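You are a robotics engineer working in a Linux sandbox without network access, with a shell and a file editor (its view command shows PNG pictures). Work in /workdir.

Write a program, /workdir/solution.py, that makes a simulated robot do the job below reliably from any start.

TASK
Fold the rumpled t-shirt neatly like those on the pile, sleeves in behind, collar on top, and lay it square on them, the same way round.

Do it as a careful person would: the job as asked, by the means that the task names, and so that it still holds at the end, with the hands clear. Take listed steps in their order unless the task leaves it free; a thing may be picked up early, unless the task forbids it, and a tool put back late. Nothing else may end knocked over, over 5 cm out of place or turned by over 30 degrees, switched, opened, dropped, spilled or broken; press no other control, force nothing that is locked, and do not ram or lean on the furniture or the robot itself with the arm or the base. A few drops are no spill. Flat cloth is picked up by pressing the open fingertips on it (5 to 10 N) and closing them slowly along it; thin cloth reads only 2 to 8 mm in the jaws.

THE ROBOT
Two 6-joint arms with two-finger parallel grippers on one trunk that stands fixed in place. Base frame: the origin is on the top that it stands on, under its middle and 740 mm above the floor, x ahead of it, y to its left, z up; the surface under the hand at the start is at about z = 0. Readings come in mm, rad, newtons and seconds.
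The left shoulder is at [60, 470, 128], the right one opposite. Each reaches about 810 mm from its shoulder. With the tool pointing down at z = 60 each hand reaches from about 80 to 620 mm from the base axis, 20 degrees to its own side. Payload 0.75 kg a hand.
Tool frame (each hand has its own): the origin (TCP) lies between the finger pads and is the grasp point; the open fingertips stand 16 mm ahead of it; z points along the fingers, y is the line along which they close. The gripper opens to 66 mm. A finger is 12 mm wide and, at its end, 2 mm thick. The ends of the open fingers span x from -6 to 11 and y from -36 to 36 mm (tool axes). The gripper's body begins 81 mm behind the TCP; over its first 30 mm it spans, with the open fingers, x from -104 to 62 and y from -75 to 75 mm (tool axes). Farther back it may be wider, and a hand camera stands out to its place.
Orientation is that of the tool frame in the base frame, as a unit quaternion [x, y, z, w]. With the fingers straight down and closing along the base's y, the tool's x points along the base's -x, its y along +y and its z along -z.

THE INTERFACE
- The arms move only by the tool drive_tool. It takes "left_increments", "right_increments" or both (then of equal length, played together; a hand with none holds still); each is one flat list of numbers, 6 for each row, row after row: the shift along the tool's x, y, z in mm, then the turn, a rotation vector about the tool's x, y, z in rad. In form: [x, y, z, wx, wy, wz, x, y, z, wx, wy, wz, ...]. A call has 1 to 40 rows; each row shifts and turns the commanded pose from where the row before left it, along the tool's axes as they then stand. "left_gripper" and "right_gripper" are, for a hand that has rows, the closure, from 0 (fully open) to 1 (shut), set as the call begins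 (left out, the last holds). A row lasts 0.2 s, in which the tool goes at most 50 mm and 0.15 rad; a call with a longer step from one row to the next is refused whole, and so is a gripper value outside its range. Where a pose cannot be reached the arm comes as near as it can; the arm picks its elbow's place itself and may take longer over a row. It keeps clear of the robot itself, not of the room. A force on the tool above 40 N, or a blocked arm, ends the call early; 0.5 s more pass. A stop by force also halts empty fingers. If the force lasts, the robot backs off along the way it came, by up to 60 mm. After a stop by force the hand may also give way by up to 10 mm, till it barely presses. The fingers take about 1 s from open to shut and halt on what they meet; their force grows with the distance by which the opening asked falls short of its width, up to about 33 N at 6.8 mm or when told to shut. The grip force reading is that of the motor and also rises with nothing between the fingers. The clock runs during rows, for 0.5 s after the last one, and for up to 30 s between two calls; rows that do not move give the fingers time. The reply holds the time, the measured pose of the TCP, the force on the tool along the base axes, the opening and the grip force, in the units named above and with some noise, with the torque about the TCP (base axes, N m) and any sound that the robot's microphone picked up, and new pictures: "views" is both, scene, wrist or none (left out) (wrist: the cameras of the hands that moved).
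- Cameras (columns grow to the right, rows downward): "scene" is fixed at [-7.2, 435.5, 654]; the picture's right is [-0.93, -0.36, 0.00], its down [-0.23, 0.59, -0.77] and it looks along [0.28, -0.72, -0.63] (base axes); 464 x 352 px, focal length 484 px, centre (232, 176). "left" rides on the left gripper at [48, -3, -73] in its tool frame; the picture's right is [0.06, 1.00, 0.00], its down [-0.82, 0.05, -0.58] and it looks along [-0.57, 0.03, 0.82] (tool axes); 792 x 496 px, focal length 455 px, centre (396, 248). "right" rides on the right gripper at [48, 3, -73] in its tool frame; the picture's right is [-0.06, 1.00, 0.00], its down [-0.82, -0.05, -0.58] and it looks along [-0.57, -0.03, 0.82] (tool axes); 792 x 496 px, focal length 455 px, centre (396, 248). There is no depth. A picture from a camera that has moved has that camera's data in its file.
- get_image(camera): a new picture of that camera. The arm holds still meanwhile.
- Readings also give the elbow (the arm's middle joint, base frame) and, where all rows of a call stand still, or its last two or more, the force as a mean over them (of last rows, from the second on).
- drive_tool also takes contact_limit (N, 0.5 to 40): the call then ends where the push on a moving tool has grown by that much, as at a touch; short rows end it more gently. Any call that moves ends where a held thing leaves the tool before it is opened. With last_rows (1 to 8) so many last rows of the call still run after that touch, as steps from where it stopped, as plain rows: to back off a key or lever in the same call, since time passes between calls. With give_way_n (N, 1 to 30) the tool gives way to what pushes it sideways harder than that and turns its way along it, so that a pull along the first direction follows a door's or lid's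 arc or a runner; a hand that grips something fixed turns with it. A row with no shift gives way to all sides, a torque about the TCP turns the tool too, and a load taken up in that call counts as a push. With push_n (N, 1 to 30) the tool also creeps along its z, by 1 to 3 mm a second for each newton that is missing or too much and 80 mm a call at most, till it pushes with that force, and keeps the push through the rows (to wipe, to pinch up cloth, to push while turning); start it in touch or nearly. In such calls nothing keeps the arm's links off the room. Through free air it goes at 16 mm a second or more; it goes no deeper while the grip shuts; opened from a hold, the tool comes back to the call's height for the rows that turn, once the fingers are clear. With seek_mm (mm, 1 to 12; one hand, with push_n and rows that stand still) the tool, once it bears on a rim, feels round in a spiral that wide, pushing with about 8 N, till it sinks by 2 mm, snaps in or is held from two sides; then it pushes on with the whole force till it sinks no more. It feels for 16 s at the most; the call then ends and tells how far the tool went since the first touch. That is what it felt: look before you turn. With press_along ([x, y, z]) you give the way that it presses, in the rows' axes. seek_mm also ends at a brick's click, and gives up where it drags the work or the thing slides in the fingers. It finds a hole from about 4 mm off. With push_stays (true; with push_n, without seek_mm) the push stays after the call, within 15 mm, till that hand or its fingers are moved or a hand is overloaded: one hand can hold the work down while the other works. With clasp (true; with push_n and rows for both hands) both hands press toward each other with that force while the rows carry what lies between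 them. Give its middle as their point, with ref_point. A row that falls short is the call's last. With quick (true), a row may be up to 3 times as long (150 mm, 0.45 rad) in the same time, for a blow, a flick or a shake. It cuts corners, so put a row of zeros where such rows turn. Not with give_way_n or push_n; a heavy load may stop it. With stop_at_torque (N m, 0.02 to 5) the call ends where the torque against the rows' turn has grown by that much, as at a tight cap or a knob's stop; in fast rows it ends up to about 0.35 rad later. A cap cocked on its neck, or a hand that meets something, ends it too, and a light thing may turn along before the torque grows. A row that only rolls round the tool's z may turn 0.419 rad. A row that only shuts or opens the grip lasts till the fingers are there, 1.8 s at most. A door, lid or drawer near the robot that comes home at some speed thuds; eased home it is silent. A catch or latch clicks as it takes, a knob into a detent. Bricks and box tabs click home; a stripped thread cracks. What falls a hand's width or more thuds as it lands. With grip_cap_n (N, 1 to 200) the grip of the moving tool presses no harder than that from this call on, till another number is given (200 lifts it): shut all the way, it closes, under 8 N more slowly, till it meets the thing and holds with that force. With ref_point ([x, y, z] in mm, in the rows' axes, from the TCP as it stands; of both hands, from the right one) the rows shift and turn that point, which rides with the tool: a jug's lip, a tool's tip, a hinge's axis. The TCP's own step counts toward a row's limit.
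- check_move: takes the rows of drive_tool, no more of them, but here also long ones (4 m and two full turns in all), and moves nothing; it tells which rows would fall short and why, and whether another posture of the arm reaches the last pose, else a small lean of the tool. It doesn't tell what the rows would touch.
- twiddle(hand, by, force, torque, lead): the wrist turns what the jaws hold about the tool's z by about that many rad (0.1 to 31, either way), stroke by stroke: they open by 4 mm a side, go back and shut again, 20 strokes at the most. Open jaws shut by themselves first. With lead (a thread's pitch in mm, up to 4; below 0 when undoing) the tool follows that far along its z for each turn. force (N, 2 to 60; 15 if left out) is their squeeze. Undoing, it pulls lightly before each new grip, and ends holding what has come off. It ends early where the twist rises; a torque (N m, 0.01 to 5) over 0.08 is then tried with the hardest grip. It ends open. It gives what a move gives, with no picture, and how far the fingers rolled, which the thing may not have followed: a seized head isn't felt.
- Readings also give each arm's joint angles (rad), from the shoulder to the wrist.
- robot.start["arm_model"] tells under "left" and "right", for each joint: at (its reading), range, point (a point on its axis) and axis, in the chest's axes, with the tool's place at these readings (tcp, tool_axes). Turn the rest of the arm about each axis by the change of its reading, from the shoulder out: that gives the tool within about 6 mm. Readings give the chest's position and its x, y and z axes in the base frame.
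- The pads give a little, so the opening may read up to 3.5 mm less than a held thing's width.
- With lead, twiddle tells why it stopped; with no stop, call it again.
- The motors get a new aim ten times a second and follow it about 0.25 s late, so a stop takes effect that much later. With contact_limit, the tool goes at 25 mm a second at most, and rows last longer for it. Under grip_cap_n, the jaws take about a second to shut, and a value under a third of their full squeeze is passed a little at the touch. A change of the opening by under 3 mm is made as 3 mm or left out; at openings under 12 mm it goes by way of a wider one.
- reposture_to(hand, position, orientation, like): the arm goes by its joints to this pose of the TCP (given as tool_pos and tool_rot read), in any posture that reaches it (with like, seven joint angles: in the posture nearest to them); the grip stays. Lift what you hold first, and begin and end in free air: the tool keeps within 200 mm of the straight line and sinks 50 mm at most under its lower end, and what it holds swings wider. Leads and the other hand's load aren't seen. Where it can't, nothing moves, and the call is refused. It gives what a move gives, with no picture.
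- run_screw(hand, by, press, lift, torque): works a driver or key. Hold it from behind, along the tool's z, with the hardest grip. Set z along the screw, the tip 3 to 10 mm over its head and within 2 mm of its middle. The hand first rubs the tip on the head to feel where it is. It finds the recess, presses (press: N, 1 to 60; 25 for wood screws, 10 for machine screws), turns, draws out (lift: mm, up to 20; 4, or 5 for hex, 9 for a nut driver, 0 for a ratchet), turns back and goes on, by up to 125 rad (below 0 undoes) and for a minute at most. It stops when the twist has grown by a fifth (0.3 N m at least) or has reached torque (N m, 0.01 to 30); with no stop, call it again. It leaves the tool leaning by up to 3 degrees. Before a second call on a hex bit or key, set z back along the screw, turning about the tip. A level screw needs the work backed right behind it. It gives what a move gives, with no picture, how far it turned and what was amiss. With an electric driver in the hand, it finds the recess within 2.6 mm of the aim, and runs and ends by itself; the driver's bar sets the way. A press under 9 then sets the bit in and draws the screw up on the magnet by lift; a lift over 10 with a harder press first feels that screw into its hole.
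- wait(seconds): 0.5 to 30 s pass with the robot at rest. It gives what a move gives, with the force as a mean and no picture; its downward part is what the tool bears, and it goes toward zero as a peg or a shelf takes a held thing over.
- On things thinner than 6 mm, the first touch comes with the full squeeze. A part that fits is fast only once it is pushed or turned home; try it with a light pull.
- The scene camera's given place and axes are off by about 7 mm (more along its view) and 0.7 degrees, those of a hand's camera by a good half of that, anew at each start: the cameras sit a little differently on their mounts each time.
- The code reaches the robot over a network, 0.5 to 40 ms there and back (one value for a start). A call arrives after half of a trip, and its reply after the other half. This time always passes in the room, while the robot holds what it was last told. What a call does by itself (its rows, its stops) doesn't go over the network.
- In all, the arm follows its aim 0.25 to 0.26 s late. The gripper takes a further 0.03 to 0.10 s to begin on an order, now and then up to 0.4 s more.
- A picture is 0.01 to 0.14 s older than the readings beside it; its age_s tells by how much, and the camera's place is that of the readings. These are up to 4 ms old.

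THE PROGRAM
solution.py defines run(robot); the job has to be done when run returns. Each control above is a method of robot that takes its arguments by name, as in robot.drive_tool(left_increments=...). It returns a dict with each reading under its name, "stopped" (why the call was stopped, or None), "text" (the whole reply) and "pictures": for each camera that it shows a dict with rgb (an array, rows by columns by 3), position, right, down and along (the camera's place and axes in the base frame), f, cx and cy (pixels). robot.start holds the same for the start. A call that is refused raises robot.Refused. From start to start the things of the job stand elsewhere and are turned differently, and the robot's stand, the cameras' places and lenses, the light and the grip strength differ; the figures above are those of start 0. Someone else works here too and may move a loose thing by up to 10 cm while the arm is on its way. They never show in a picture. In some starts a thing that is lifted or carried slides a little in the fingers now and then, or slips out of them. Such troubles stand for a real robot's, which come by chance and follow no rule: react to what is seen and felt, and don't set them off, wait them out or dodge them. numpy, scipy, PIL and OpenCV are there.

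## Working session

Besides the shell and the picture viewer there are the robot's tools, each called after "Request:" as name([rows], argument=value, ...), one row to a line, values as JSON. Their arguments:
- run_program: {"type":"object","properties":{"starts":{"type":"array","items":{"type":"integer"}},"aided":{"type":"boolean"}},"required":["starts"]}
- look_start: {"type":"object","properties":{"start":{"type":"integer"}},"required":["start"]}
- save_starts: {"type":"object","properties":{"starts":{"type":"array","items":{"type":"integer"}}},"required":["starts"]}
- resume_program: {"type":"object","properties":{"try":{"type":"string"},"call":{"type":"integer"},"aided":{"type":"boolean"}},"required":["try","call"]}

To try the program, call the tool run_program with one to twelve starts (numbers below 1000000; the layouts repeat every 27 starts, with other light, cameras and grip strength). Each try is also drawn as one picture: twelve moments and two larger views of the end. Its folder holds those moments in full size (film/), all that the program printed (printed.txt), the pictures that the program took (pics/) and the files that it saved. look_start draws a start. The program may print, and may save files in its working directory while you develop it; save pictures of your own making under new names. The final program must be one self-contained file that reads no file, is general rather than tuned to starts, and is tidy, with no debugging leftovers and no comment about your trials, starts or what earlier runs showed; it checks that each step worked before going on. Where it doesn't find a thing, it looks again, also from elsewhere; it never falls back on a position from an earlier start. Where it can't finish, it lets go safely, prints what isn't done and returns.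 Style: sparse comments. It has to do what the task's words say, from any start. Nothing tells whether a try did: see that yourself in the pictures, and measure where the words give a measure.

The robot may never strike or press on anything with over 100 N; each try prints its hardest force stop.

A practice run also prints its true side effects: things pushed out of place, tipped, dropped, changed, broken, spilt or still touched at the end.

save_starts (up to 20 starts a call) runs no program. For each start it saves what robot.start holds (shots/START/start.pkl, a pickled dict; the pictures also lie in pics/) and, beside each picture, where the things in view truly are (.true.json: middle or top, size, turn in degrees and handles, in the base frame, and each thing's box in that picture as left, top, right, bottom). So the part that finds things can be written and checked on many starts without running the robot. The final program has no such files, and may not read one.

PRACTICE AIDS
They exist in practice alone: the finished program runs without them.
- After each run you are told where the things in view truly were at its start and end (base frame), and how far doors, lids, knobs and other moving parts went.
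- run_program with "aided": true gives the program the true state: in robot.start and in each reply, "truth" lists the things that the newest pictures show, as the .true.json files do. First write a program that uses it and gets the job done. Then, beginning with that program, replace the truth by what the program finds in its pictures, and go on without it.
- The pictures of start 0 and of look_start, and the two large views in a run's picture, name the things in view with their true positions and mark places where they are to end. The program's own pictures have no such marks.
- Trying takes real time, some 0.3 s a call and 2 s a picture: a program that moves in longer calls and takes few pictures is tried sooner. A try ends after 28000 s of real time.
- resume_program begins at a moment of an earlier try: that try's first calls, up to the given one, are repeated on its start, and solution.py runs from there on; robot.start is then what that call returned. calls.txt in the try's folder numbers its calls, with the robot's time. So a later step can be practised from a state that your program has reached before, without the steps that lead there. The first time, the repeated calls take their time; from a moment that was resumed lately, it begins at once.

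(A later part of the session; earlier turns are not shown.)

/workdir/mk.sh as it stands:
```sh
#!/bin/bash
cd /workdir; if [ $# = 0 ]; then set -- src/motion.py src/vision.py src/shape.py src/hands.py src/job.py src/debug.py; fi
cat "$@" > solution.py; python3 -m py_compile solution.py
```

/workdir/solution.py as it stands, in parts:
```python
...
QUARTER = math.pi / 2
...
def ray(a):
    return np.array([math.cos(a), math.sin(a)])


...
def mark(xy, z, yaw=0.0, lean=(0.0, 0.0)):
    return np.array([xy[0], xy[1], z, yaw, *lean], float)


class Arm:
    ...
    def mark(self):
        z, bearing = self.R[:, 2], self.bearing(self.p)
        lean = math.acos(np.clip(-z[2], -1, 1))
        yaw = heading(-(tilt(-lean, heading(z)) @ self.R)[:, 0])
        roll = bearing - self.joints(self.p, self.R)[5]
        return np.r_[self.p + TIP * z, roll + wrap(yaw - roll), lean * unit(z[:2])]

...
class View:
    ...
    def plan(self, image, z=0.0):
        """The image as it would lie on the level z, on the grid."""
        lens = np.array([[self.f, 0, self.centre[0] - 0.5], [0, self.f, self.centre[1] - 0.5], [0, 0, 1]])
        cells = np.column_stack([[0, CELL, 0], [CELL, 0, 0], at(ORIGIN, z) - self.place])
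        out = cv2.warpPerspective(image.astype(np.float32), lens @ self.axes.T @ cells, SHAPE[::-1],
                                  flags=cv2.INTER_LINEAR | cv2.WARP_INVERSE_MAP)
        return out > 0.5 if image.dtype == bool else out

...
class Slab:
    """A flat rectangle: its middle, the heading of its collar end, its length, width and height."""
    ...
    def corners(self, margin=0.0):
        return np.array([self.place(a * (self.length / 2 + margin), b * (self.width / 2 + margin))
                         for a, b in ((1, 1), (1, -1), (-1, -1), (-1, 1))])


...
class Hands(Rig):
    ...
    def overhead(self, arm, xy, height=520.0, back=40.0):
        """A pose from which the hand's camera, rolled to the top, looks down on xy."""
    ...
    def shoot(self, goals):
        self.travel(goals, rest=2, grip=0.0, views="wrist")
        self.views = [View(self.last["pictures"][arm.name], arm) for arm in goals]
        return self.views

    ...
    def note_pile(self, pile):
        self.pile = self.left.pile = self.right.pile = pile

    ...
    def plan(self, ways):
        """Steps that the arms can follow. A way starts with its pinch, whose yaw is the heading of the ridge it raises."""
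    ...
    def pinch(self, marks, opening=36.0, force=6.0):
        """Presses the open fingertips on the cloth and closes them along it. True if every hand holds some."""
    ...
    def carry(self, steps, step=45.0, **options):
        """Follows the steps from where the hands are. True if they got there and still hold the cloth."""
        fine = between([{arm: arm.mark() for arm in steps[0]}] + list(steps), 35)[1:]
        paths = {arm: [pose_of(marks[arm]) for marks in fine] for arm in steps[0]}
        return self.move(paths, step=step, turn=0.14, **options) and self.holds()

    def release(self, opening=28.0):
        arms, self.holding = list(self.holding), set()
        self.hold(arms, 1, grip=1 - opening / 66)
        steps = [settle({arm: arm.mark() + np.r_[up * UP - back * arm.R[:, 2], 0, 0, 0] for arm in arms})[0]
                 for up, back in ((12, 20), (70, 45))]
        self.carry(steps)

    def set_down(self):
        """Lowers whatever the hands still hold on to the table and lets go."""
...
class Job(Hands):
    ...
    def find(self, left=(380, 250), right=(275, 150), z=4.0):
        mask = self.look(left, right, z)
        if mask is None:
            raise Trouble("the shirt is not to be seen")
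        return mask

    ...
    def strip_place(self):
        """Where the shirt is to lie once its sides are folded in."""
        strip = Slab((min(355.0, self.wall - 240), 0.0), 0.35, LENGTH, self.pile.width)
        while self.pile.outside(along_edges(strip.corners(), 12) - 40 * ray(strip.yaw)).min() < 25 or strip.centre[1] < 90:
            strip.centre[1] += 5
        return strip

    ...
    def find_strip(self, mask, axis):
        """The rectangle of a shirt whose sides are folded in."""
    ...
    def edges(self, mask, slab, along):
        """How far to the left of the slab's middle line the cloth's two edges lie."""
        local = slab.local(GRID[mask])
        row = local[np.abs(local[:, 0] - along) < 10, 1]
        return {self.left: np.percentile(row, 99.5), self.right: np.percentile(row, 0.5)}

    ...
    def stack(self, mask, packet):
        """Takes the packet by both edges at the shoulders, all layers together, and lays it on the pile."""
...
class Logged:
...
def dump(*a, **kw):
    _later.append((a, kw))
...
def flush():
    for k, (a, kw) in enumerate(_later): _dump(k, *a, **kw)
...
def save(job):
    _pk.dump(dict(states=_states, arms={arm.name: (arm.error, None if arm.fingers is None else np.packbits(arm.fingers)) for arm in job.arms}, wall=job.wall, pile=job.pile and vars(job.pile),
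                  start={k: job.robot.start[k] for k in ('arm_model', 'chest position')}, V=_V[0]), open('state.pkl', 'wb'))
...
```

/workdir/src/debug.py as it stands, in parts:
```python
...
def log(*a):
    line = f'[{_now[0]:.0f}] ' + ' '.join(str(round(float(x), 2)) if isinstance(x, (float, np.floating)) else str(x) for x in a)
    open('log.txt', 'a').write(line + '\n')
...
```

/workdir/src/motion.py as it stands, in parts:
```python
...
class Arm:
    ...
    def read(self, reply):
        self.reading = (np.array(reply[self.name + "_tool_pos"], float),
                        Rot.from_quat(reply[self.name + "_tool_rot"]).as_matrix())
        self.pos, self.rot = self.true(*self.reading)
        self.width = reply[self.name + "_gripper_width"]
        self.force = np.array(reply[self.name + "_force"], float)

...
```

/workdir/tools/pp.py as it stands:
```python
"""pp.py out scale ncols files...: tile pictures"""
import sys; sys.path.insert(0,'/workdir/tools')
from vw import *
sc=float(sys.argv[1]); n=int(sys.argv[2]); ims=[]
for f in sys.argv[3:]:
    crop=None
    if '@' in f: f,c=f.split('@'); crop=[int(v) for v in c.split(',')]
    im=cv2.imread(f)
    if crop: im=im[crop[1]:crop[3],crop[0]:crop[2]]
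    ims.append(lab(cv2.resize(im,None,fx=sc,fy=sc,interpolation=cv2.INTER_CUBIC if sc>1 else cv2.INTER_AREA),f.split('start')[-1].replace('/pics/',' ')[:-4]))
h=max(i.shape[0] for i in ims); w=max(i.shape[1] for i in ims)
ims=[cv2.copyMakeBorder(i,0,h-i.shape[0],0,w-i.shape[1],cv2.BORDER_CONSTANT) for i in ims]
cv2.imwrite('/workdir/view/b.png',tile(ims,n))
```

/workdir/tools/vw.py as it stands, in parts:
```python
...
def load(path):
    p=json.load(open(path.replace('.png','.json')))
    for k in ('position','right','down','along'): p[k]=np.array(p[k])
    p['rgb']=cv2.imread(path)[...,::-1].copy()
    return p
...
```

View /workdir/view/a.png

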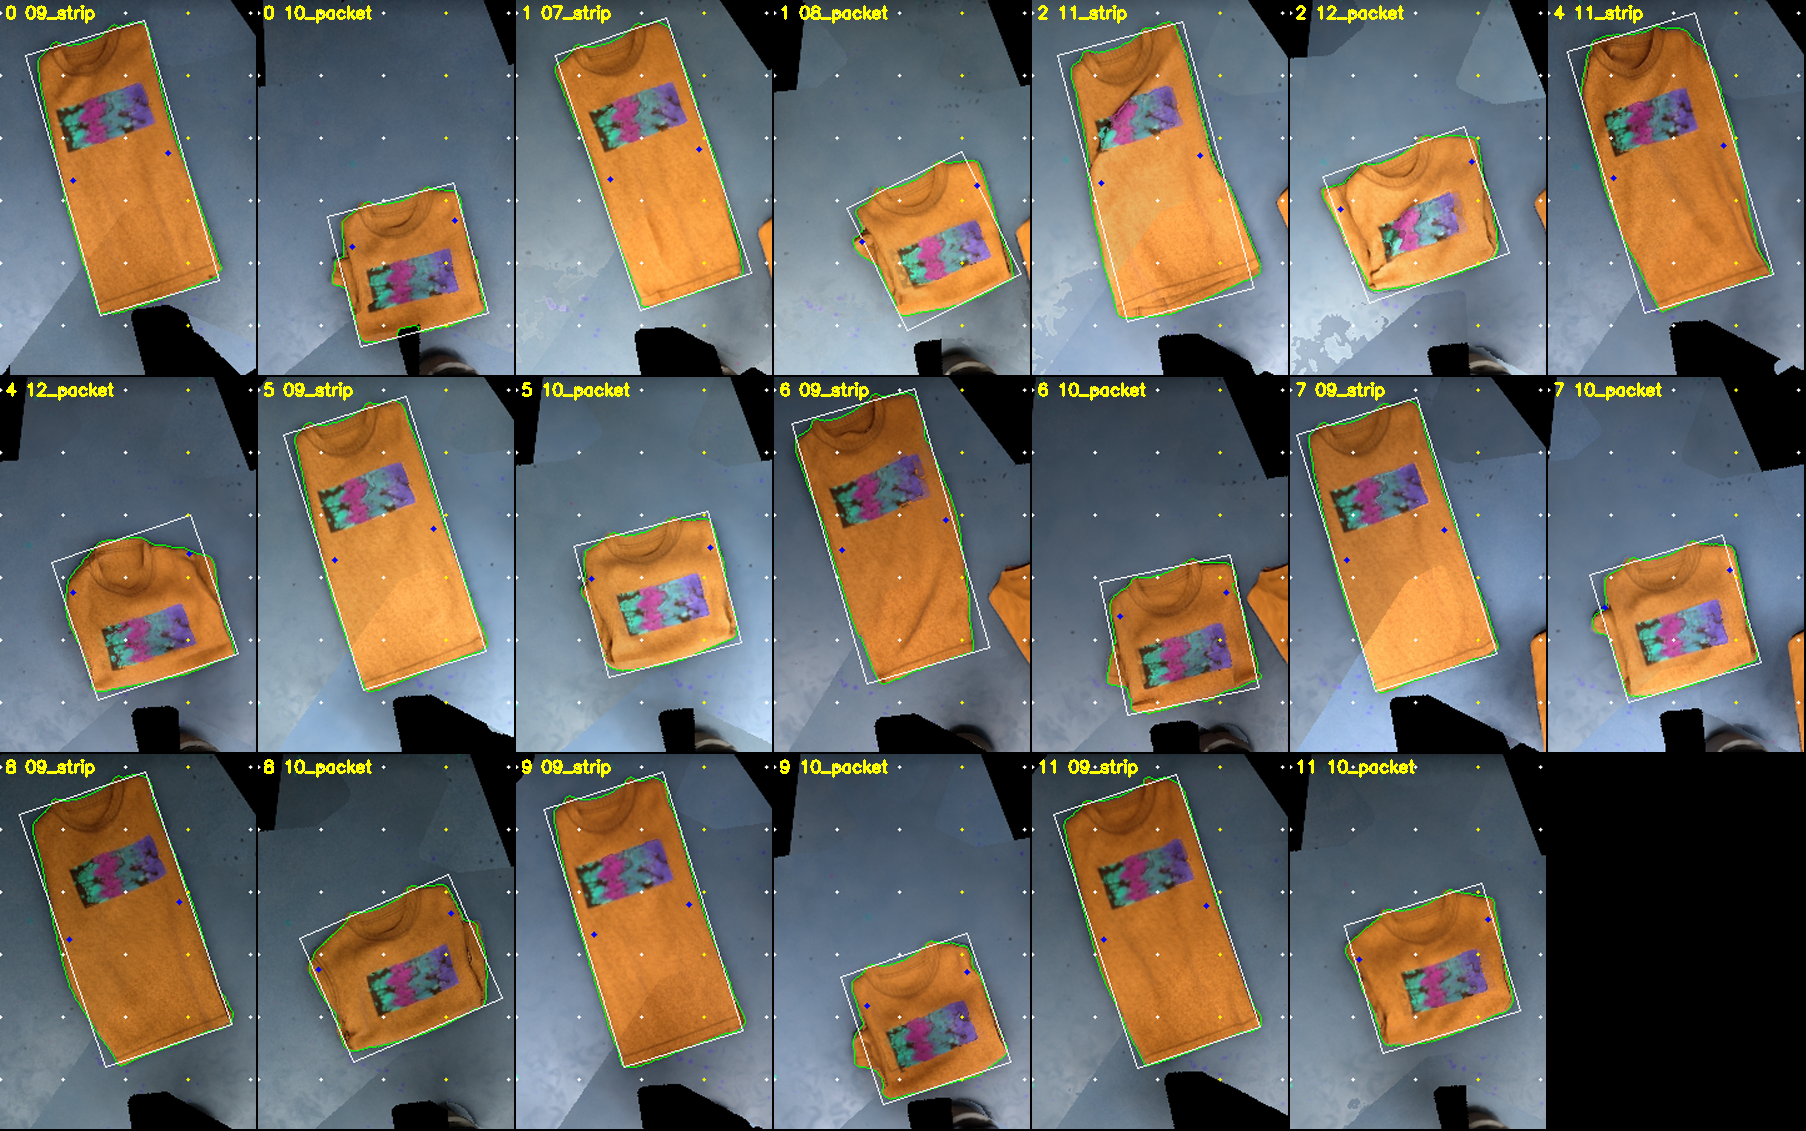

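```bash
cd /workdir && cat > tools/tloc.py <<'E'
"""tloc.py RUN starts: true corners in the strip's / packet's own frame"""
import sys,re,ast,numpy as np
for s in sys.argv[2:]:
    lines=open(f'/workdir/runs/{sys.argv[1]}_start{s}/log.txt').read().split('\n'); last=None; out=[]; yaw=None
    for l in lines:
        m=re.search(r'truth (\[\[.*?\]\]) neck (\[.*?\]) .*top (\S+)',l)
        if m: last=(np.array(ast.literal_eval(m.group(1)),float),np.array(ast.literal_eval(m.group(2))),float(m.group(3)))
        m=re.search(r'\] (strip|packet) (\S+) (\S+) (\S+)',l)
        if 'VARY' in l: out.append(l.split('VARY ')[1])
        if m:
            yaw=float(m.group(4)); R=np.array([[np.cos(yaw),-np.sin(yaw)],[np.sin(yaw),np.cos(yaw)]])
            c=(last[0][:,:2]-last[1][:2])@R
            out.append(f"{m.group(1)} w{float(m.group(3)):.0f} "+' '.join(f'({a:.0f},{b:.0f},{z:.0f})' for (a,b),z in zip(c,last[0][:,2]))+f' top {last[2]:.0f}')
    print(s,' | '.join(out))
E
python3 tools/tloc.py 019 0 6 9 1 4 7 2 5 8 11; for s in 0 9 1 7 5 11; do ls runs/019_start$s/pics/*scene.png | sed -n 4p; done > /tmp/l; python3 tools/pp.py 1.6 3 $(sed 's/$/@100,90,420,352/' /tmp/l)
```

```text
0 tuck 110 | strip w198 (-425,47,2) (-412,-67,2) (-70,-6,7) (-108,-50,1) top 27 | lean 0.3 | packet w211 (-116,86,1) (-169,-11,1) (-65,9,10) (-91,-38,11) top 39
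6 tuck 110 | strip w204 (-418,21,2) (-388,-4,2) (-96,6,1) (-92,-22,5) top 35 | lean 0.3 | packet w214 (-166,71,2) (-160,26,2) (-89,8,12) (-90,-22,22) top 49
9 tuck 110 | strip w199 (-422,45,2) (-416,-76,2) (-86,11,12) (-107,-43,6) top 28 | lean 0.6 | packet w214 (-146,72,1) (-197,-22,2) (-73,12,8) (-93,-35,12) top 45
1 tuck 135 | strip w188 (-418,57,2) (-400,-63,1) (-105,22,1) (-80,-26,6) top 26 | lean 0.3 | packet w204 (-65,112,1) (-175,35,1) (-77,11,1) (-71,-31,13) top 41
4 tuck 135 | strip w214 (-417,9,2) (-429,-60,2) (-86,-34,1) (-114,-43,1) top 35 | lean 0.6 | packet w235 (-172,9,1) (-184,-53,2) (-99,-59,1) (-98,-17,14) top 48
7 tuck 135 | strip w202 (-426,49,2) (-413,-84,2) (-78,-7,4) (-120,-62,1) top 25 | lean 0.3 | packet w222 (-87,95,2) (-131,-35,2) (-68,10,8) (-98,-24,18) top 39
2 tuck 160 | strip w208 (-430,77,2) (-400,-110,2) (-81,-0,12) (-121,-57,1) top 37 | lean 0.3 | packet w240 (-19,110,1) (-121,-45,1) (-49,-18,11) (-100,-33,17) top 46
5 tuck 160 | strip w206 (-426,39,2) (-418,-81,2) (-87,-6,7) (-119,-48,1) top 29 | lean 0.6 | packet w220 (-49,67,2) (-108,-44,1) (-78,8,26) (-91,-3,9) top 46
8 tuck 160 | strip w215 (-410,59,2) (-420,-71,2) (-84,26,3) (-126,-11,1) top 24 | lean 0.3 | packet w259 (-90,75,2) (-120,-86,1) (-60,22,12) (-58,65,22) top 39
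11 tuck 160 | strip w208 (-419,54,2) (-416,-67,2) (-73,23,2) (-120,-10,1) top 25 | lean 0.6 | packet w231 (-133,70,1) (-155,-36,1) (-66,7,1) (-69,34,1) top 50
```

View /workdir/view/b.png

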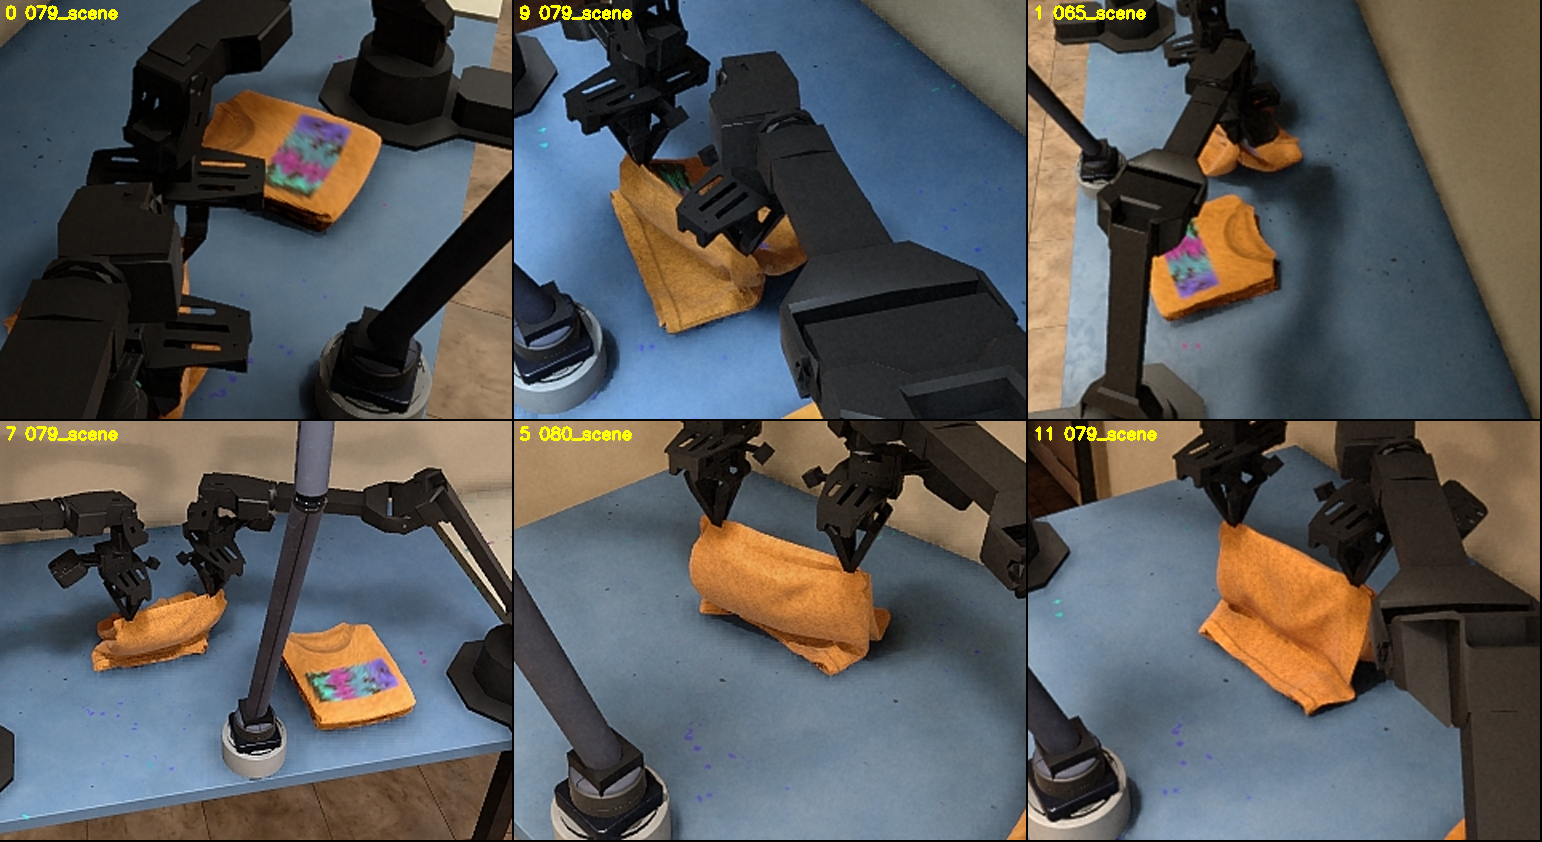

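```bash
cd /workdir && cat > tools/mkres.py <<'E'
"""mkres.py STAGEFILE try:call ... : solution.py that goes on from those moments"""
import sys,pickle,base64,zlib,re,subprocess,numpy as np
S={}
for a in sys.argv[2:]:
    t,c=a.split(':'); c=int(c); st=pickle.load(open(f'/workdir/runs/{t}/state.pkl','rb'))
    line=[l for l in open(f'/workdir/runs/{t}/calls.txt') if l.split()[0]==str(c)][0]
    st['states']=st['states'].get(c); st['t']=float(line.split()[1]); st['n']=c; st['name']=t
    S[a]=st
def plain(o):
    if isinstance(o,np.ndarray): return ('arr',str(o.dtype),o.shape,o.tobytes())
    if isinstance(o,np.generic): return o.item()
    if isinstance(o,dict): return {k:plain(v) for k,v in o.items()}
    if isinstance(o,(list,tuple)): return [plain(v) for v in o]
    return o
blob=base64.b64encode(zlib.compress(pickle.dumps(plain(S)))).decode()
open('/tmp/res.py','w').write(f'''
import base64 as _b64, zlib as _z
def _un(o):
    if isinstance(o, tuple): return np.frombuffer(o[3], o[1]).reshape(o[2]).copy()
    if isinstance(o, dict): return {{k: _un(v) for k, v in o.items()}}
    if isinstance(o, list): return [_un(v) for v in o]
    return o
_S = _un(_pk.loads(_z.decompress(_b64.b64decode("{blob}"))))
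def run(robot):
    k, st = min(enumerate(_S.values()), key=lambda e: abs(e[1]['t'] - robot.start['t']) + np.linalg.norm(e[1]['states']['left'][0] - robot.start['left_tool_pos']) / 200)
    lg = Logged(robot); lg.start = dict(robot.start, **st['start']); lg.n = st['n']; _now[0] = st['t']; lg.CAP = st['t'] + 200
    _V[0] = k; log('resumed', st['name'], st['n'], k)
    job = Job(lg); job.wall = job.left.wall = job.right.wall = st['wall']; job.note_pile(Slab(**st['pile']))
    for arm in job.arms:
        arm.error, f = st['arms'][arm.name]; arm.fingers = np.unpackbits(f)[:496 * 792].reshape(496, 792) > 0
        arm.read(robot.start); arm.p, arm.R, arm.closure = st['states'][arm.name]
    try: stage(job, k)
    except BaseException as e: log('ENDED', _tb.format_exc()); print('ended', type(e).__name__, e)
    finally: save(job); flush()
''')
subprocess.run(['/workdir/mk.sh']+[f'src/{n}.py' for n in ('motion','vision','shape','hands','job','debug')]+[sys.argv[1],'/tmp/res.py'])
E
for s in 0 1 5 7 9 11; do echo -n "$s: "; grep -B4 '\] rows' runs/019_start$s/log.txt | grep '#' | head -2 | cut -c1-60 | tr '\n' '|'; echo; done
cat > exp/s1.py <<'E'

def tuck(self, mask, strip, fold, way, name):
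    ways = {}
    for arm, edge in self.edges(mask, strip, fold).items():
        ways[arm] = [mark(strip.place(fold + along, edge - 17 * arm.side), z, strip.yaw + QUARTER, lean * ray(strip.yaw)) for along, z, lean in way]
    dump(name, self.views, mask, [way[0] for way in ways.values()], [strip.corners()], z=10.0); log('strip', strip.length, strip.width, strip.yaw, strip.centre)
    steps = self.plan(ways)
    high = max(z for _, z, _ in way)
    top = max(i for i, step in enumerate(steps) if step[self.left][2] > high - 1) + 1
    ok = self.pinch(steps[0]) and self.carry(steps[1:top], 28, views='scene') and self.carry(steps[top:], 24)
    self.release(32) if ok else self.set_down()

def stage(self, k):
    place = self.strip_place()
    mask = self.find(place.place(60, 60), place.place(-130, -20), 8.0)
    strip = self.find_strip(mask, ray(place.yaw))
    first = (90, 115)[k % 2]; log('VARY first', first)
    tuck(self, mask, strip, first - strip.length / 2, ((0, 0, 0), (15, 0.6 * first, 0), (0.85 * first, first + 12, 0.3), (0.7 * first, first + 12, 0.5), (0.35 * first, 0.6 * first, 0.6), (-12, 16, 0.6)), 'strip')
    mask = self.find(place.place(60, 60), place.place(-130, -20), 10.0)
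    strip = self.find_strip(mask, ray(place.yaw))
    r = strip.length - 215 - 12
    tuck(self, mask, strip, strip.length / 2 - 215, ((0, 0, 0), (-0.2 * r, 0.65 * r, 0), (-r, r, 0.1), (-1.75 * r, 0.6 * r, 0.3), (-2 * r - 20, 18, 0.4)), 'strip2')
    mask = self.find(place.place(-60, 60), place.place(-150, -20), 16.0)
    _chosen['lean'] = ((0.3, 0.6)[k // 2 % 2], 2); log('VARY lean', _chosen['lean'][0])
    self.stack(mask, self.find_strip(mask, ray(place.yaw)))
    self.shoot({self.right: self.overhead(self.right, self.pile.centre + [-30, 20], 480), self.left: self.overhead(self.left, self.pile.centre + [40, 40], 450, 330)})
    dump('done', self.views[:1], None, [], [self.pile.corners()], z=58.0)
E
```

```text
0: [134]   #52 n3 L[531, 88, 124] w27.8 Fz-3.1 R[208, -74, 124]|[137]   #53 n11 L[271, 277, 507] w65.9 Fz9.6 R[184, -100, 50|
1: [107]   #43 n3 L[484, 256, 117] w28.5 Fz-5.2 R[161, 90, 112]|[110]   #44 n11 L[282, 261, 504] w65.9 Fz-7.7 R[189, -115, 5|
5: [147]   #54 n3 L[529, 76, 124] w28.1 Fz-4.5 R[206, -87, 118]|[150]   #55 n11 L[281, 258, 515] w66.1 Fz8.8 R[195, -113, 50|
7: [134]   #52 n3 L[534, 101, 124] w28.0 Fz-3.9 R[206, -52, 116|[137]   #53 n11 L[271, 290, 512] w65.9 Fz8.2 R[192, -76, 505|
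9: [140]   #53 n3 L[530, 82, 124] w28.1 Fz-5.0 R[203, -84, 119]|[143]   #54 n11 L[276, 273, 513] w66.0 Fz2.2 R[183, -109, 50|
11: [144]   #52 n3 L[538, 70, 136] w27.7 Fz-1.0 R[211, -79, 122]|[150]   #53 n23 L[285, 264, 516] w65.7 Fz5.2 R[193, -107, 51|
```

```bash
cd /workdir && python3 tools/mkres.py exp/s1.py 019_start0:53 019_start1:44 019_start7:53 019_start9:54
```

```text
(no output)
```

Request:
resume_program(try="019_start0", call=53, aided=true)

```text
start 0: the program ran to its end; ended at 200 s after 32 calls; force stops 0; side effects: class tee is still touched; picture: runs/020_start0/film.png
truly, at the start (base frame, mm): orange t-shirt middle [238.0, -40.0, 26.0], its own corners (two of the hem, then the upper outer ends) [[253.0, -52.0, 1.0], [236.0, 13.0, 1.0], [225.0, 54.0, 5.0], [280.0, -130.0, 1.0]], the middle of its top edge [269.0, 70.0, 1.0], 24% lying open; folded orange t-shirt middle [175.0, -274.0, 31.0], turned -97.0 degrees; folded orange t-shirt middle [184.0, -289.0, 10.0], turned -100.0 degrees
truly, at the end (base frame, mm): orange t-shirt middle [122.0, -238.0, 43.0], its own corners (two of the hem, then the upper outer ends) [[51.0, -79.0, 8.0], [161.0, -147.0, 24.0], [117.0, -363.0, 28.0], [114.0, -232.0, 56.0]], the middle of its top edge [271.0, -287.0, 43.0], 42% lying open; folded orange t-shirt middle [175.0, -274.0, 31.0], turned -97.0 degrees
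```

Request:
resume_program(try="019_start1", call=44, aided=true)

```text
start 1: the program ran to its end; ended at 183 s after 31 calls; force stops 0; side effects: class tee is still touched; picture: runs/021_start1/film.png
truly, at the start (base frame, mm): orange t-shirt middle [255.0, 135.0, 26.0], its own corners (two of the hem, then the upper outer ends) [[274.0, 131.0, 1.0], [232.0, 183.0, 1.0], [205.0, 216.0, 5.0], [331.0, 72.0, 1.0]], the middle of its top edge [239.0, 249.0, 1.0], 24% lying open; folded orange t-shirt middle [188.0, -196.0, 31.0], turned -75.0 degrees; folded orange t-shirt middle [202.0, -195.0, 10.0], turned -78.0 degrees
truly, at the end (base frame, mm): orange t-shirt middle [131.0, -184.0, 37.0], its own corners (two of the hem, then the upper outer ends) [[55.0, -49.0, 12.0], [168.0, -135.0, 43.0], [141.0, -268.0, 43.0], [107.0, -121.0, 43.0]], the middle of its top edge [293.0, -177.0, 43.0], 43% lying open
```

```bash
cd /workdir; ls -ld --time-style=full-iso runs/02*
```

```text
drwxr-xr-x 4 agent agent 4096 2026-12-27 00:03:15.708514456 +0000 runs/020_start0
drwxr-xr-x 4 agent agent 4096 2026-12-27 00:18:08.216547076 +0000 runs/021_start1
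```

```bash
cd /workdir && python3 tools/tloc.py 020 0; python3 tools/tloc.py 021 1; for r in 020_start0 021_start1; do grep -e '!!' -e missed runs/$r/log.txt | cut -c1-200; ls runs/$r/pics | grep png | tr '\n' ' '; done; grep -A1 -e '#7[5-9]' -e '#8' runs/020_start0/log.txt | cut -c1-130 | grep -v '^--' | tail -24
```

```text
0 first 90 | strip w197 (-425,47,2) (-412,-67,2) (-70,-6,7) (-108,-50,1) top 27 | strip w193 (-284,63,1) (-296,-85,1) (-70,-7,8) (-104,-53,1) top 36 | lean 0.3 | packet w210 (-97,60,23) (-100,-72,16) (-59,10,12) (-77,-23,9) top 46
1 first 115 | strip w188 (-418,57,2) (-400,-63,1) (-105,22,1) (-80,-26,6) top 26 | strip w193 (-214,71,1) (-254,-80,2) (-99,25,1) (-81,-26,5) top 43 | lean 0.3 | packet w200 (-84,59,5) (-215,-40,2) (-91,33,1) (-87,-20,5) top 49
073_left.png 073_right.png 075_left.png 075_right.png 082_scene.png 086_left.png 086_right.png 094_scene.png 098_left.png 098_right.png 105_scene.png 109_left.png 109_right.png 059_left.png 059_right.png 061_left.png 061_right.png 069_scene.png 073_left.png 073_right.png 081_scene.png 085_left.png 085_right.png 093_scene.png 097_left.png 097_right.png [178]   #75 n8 L[201, 255, 500] w65.6 Fz-6.7 R[165, -112, 508] w65.9 Fz3.7  
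[178]     truth [[167, 121, 23], [200, -7, 16], [217, 83, 12], [209, 46, 9]] neck [277.0, 89.0, 2.0] open 0.3 top 46.0 {'corners':
[182]   #76 n8 L[203, 170, 112] w45.4 Fz4.7 R[250, -7, 122] w45.8 Fz4.1  
[182]     truth [[167, 121, 23], [200, -7, 16], [217, 83, 12], [209, 46, 9]] neck [277.0, 89.0, 2.0] open 0.3 top 46.0 {'corners':
[183]   #77 n3 L[200, 179, 36] w45.4 Fz4.7 R[253, -10, 42] w45.8 Fz3.4  
[183]     truth [[167, 121, 23], [200, -7, 16], [217, 83, 12], [209, 46, 9]] neck [277.0, 89.0, 2.0] open 0.3 top 46.0 {'corners':
[184]   #78 n5 L[200, 176, 24] w45.4 Fz5.0 R[253, -9, 28] w46.1 Fz10.6  
[184]     truth [[167, 121, 22], [200, -7, 16], [217, 83, 12], [209, 46, 9]] neck [277.0, 89.0, 2.0] open 0.3 top 45.0 {'corners':
[185]   #79 n2 L[200, 176, 23] w46.1 Fz19.0 R[253, -9, 28] w46.1 Fz9.9  
[185]     truth [[167, 121, 22], [200, -7, 16], [217, 83, 12], [209, 46, 9]] neck [277.0, 89.0, 2.0] open 0.3 top 45.0 {'corners':
[187]   #80 n2 L[200, 174, 19] w3.2 Fz11.6 R[252, -5, 24] w3.8 Fz9.6  
[187]     truth [[168, 124, 18], [201, -6, 14], [216, 86, 7], [211, 48, 7]] neck [276.0, 92.0, 2.0] open 0.3 top 42.0 {'corners': 
[192]   #81 n17 L[76, -158, 227] w3.2 Fz-4.7 R[36, -346, 242] w3.8 Fz4.3  
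[192]     truth [[50, -78, 9], [153, -141, 30], [77, -342, 124], [31, -208, 100]] neck [82.0, -273.0, 172.0] open 0.25 top 239.0 {
[194]   #82 n10 L[234, -179, 74] w3.2 Fz-0.8 R[214, -368, 75] w3.8 Fz3.5  
[194]     truth [[51, -79, 8], [162, -149, 24], [117, -363, 29], [115, -233, 56]] neck [270.0, -287.0, 43.0] open 0.41 top 76.0 {'
[196]   #83 n1 L[235, -180, 74] w43.5 Fz1.8 R[214, -368, 73] w43.8 Fz2.7  
[196]     truth [[51, -79, 8], [161, -148, 24], [117, -363, 28], [114, -232, 56]] neck [271.0, -287.0, 43.0] open 0.42 top 75.0 {'
[198]   #84 n3 L[234, -157, 152] w43.5 Fz-5.1 R[210, -380, 180] w43.8 Fz-4.8  
[198]     truth [[51, -79, 8], [161, -147, 24], [117, -363, 28], [114, -232, 56]] neck [271.0, -287.0, 43.0] open 0.42 top 75.0 {'
[200]   #85 n10 L[179, 115, 456] w65.6 Fz7.0 R[118, -289, 478] w65.9 Fz-11.6  
[200]     truth [[51, -79, 8], [161, -147, 24], [117, -363, 28], [114, -232, 56]] neck [271.0, -287.0, 43.0] open 0.42 top 75.0 {'
```

View /workdir/runs/021_start1/film.png

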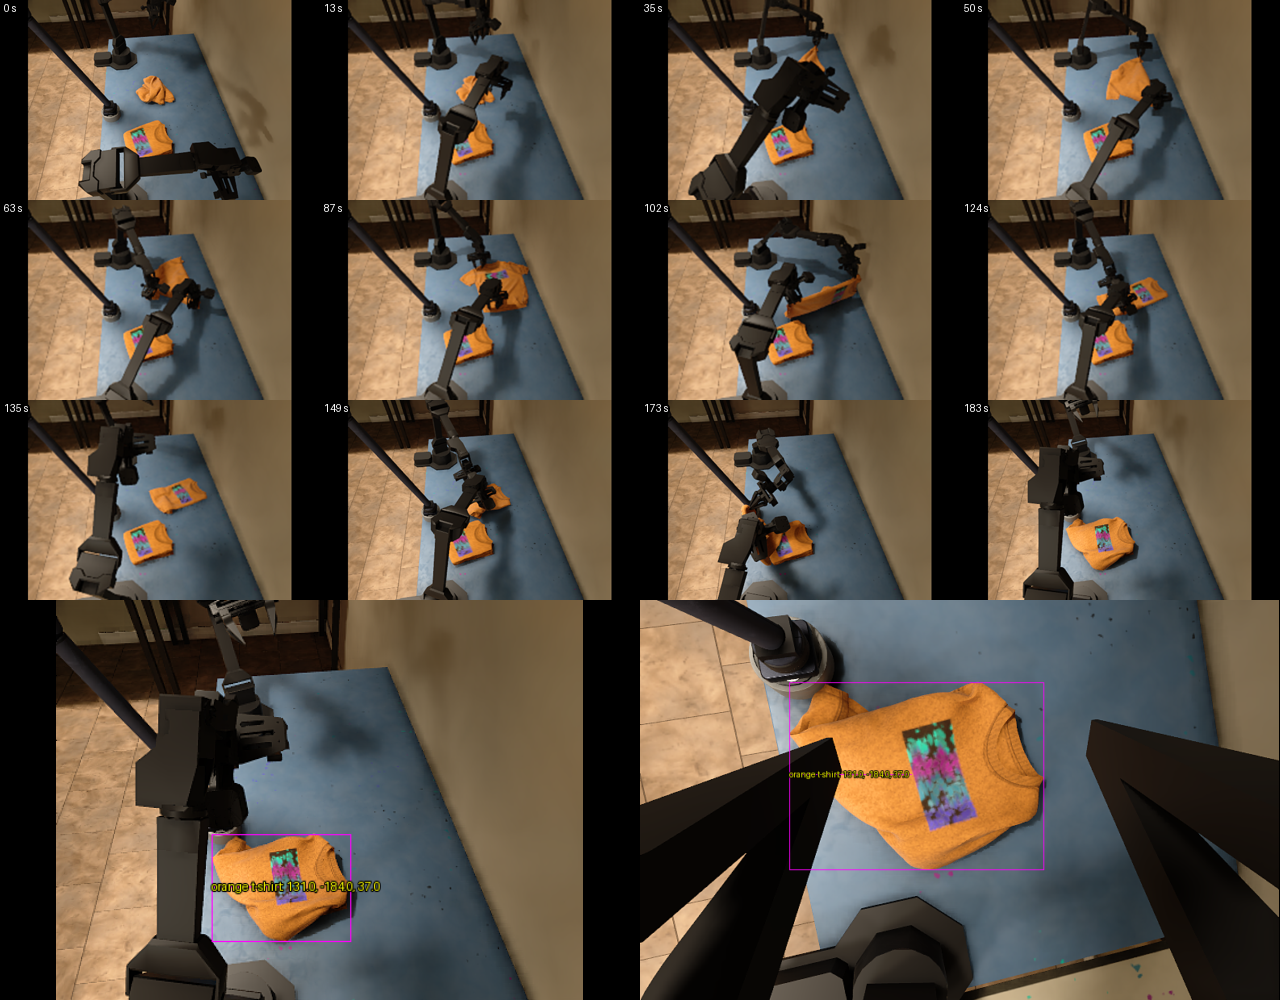

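```bash
cd /workdir && A=runs/020_start0/pics; B=runs/021_start1/pics; python3 tools/pp.py 1.0 4 $A/082_scene.png@100,60,464,352 $A/086_right.png@190,0,620,330 $A/094_scene.png@100,60,464,352 $A/098_right.png@190,0,620,330 $B/069_scene.png@80,0,444,292 $B/073_right.png@190,0,620,330 $B/081_scene.png@80,0,444,292 $B/085_right.png@190,0,620,330
```

```text
(no output)
```

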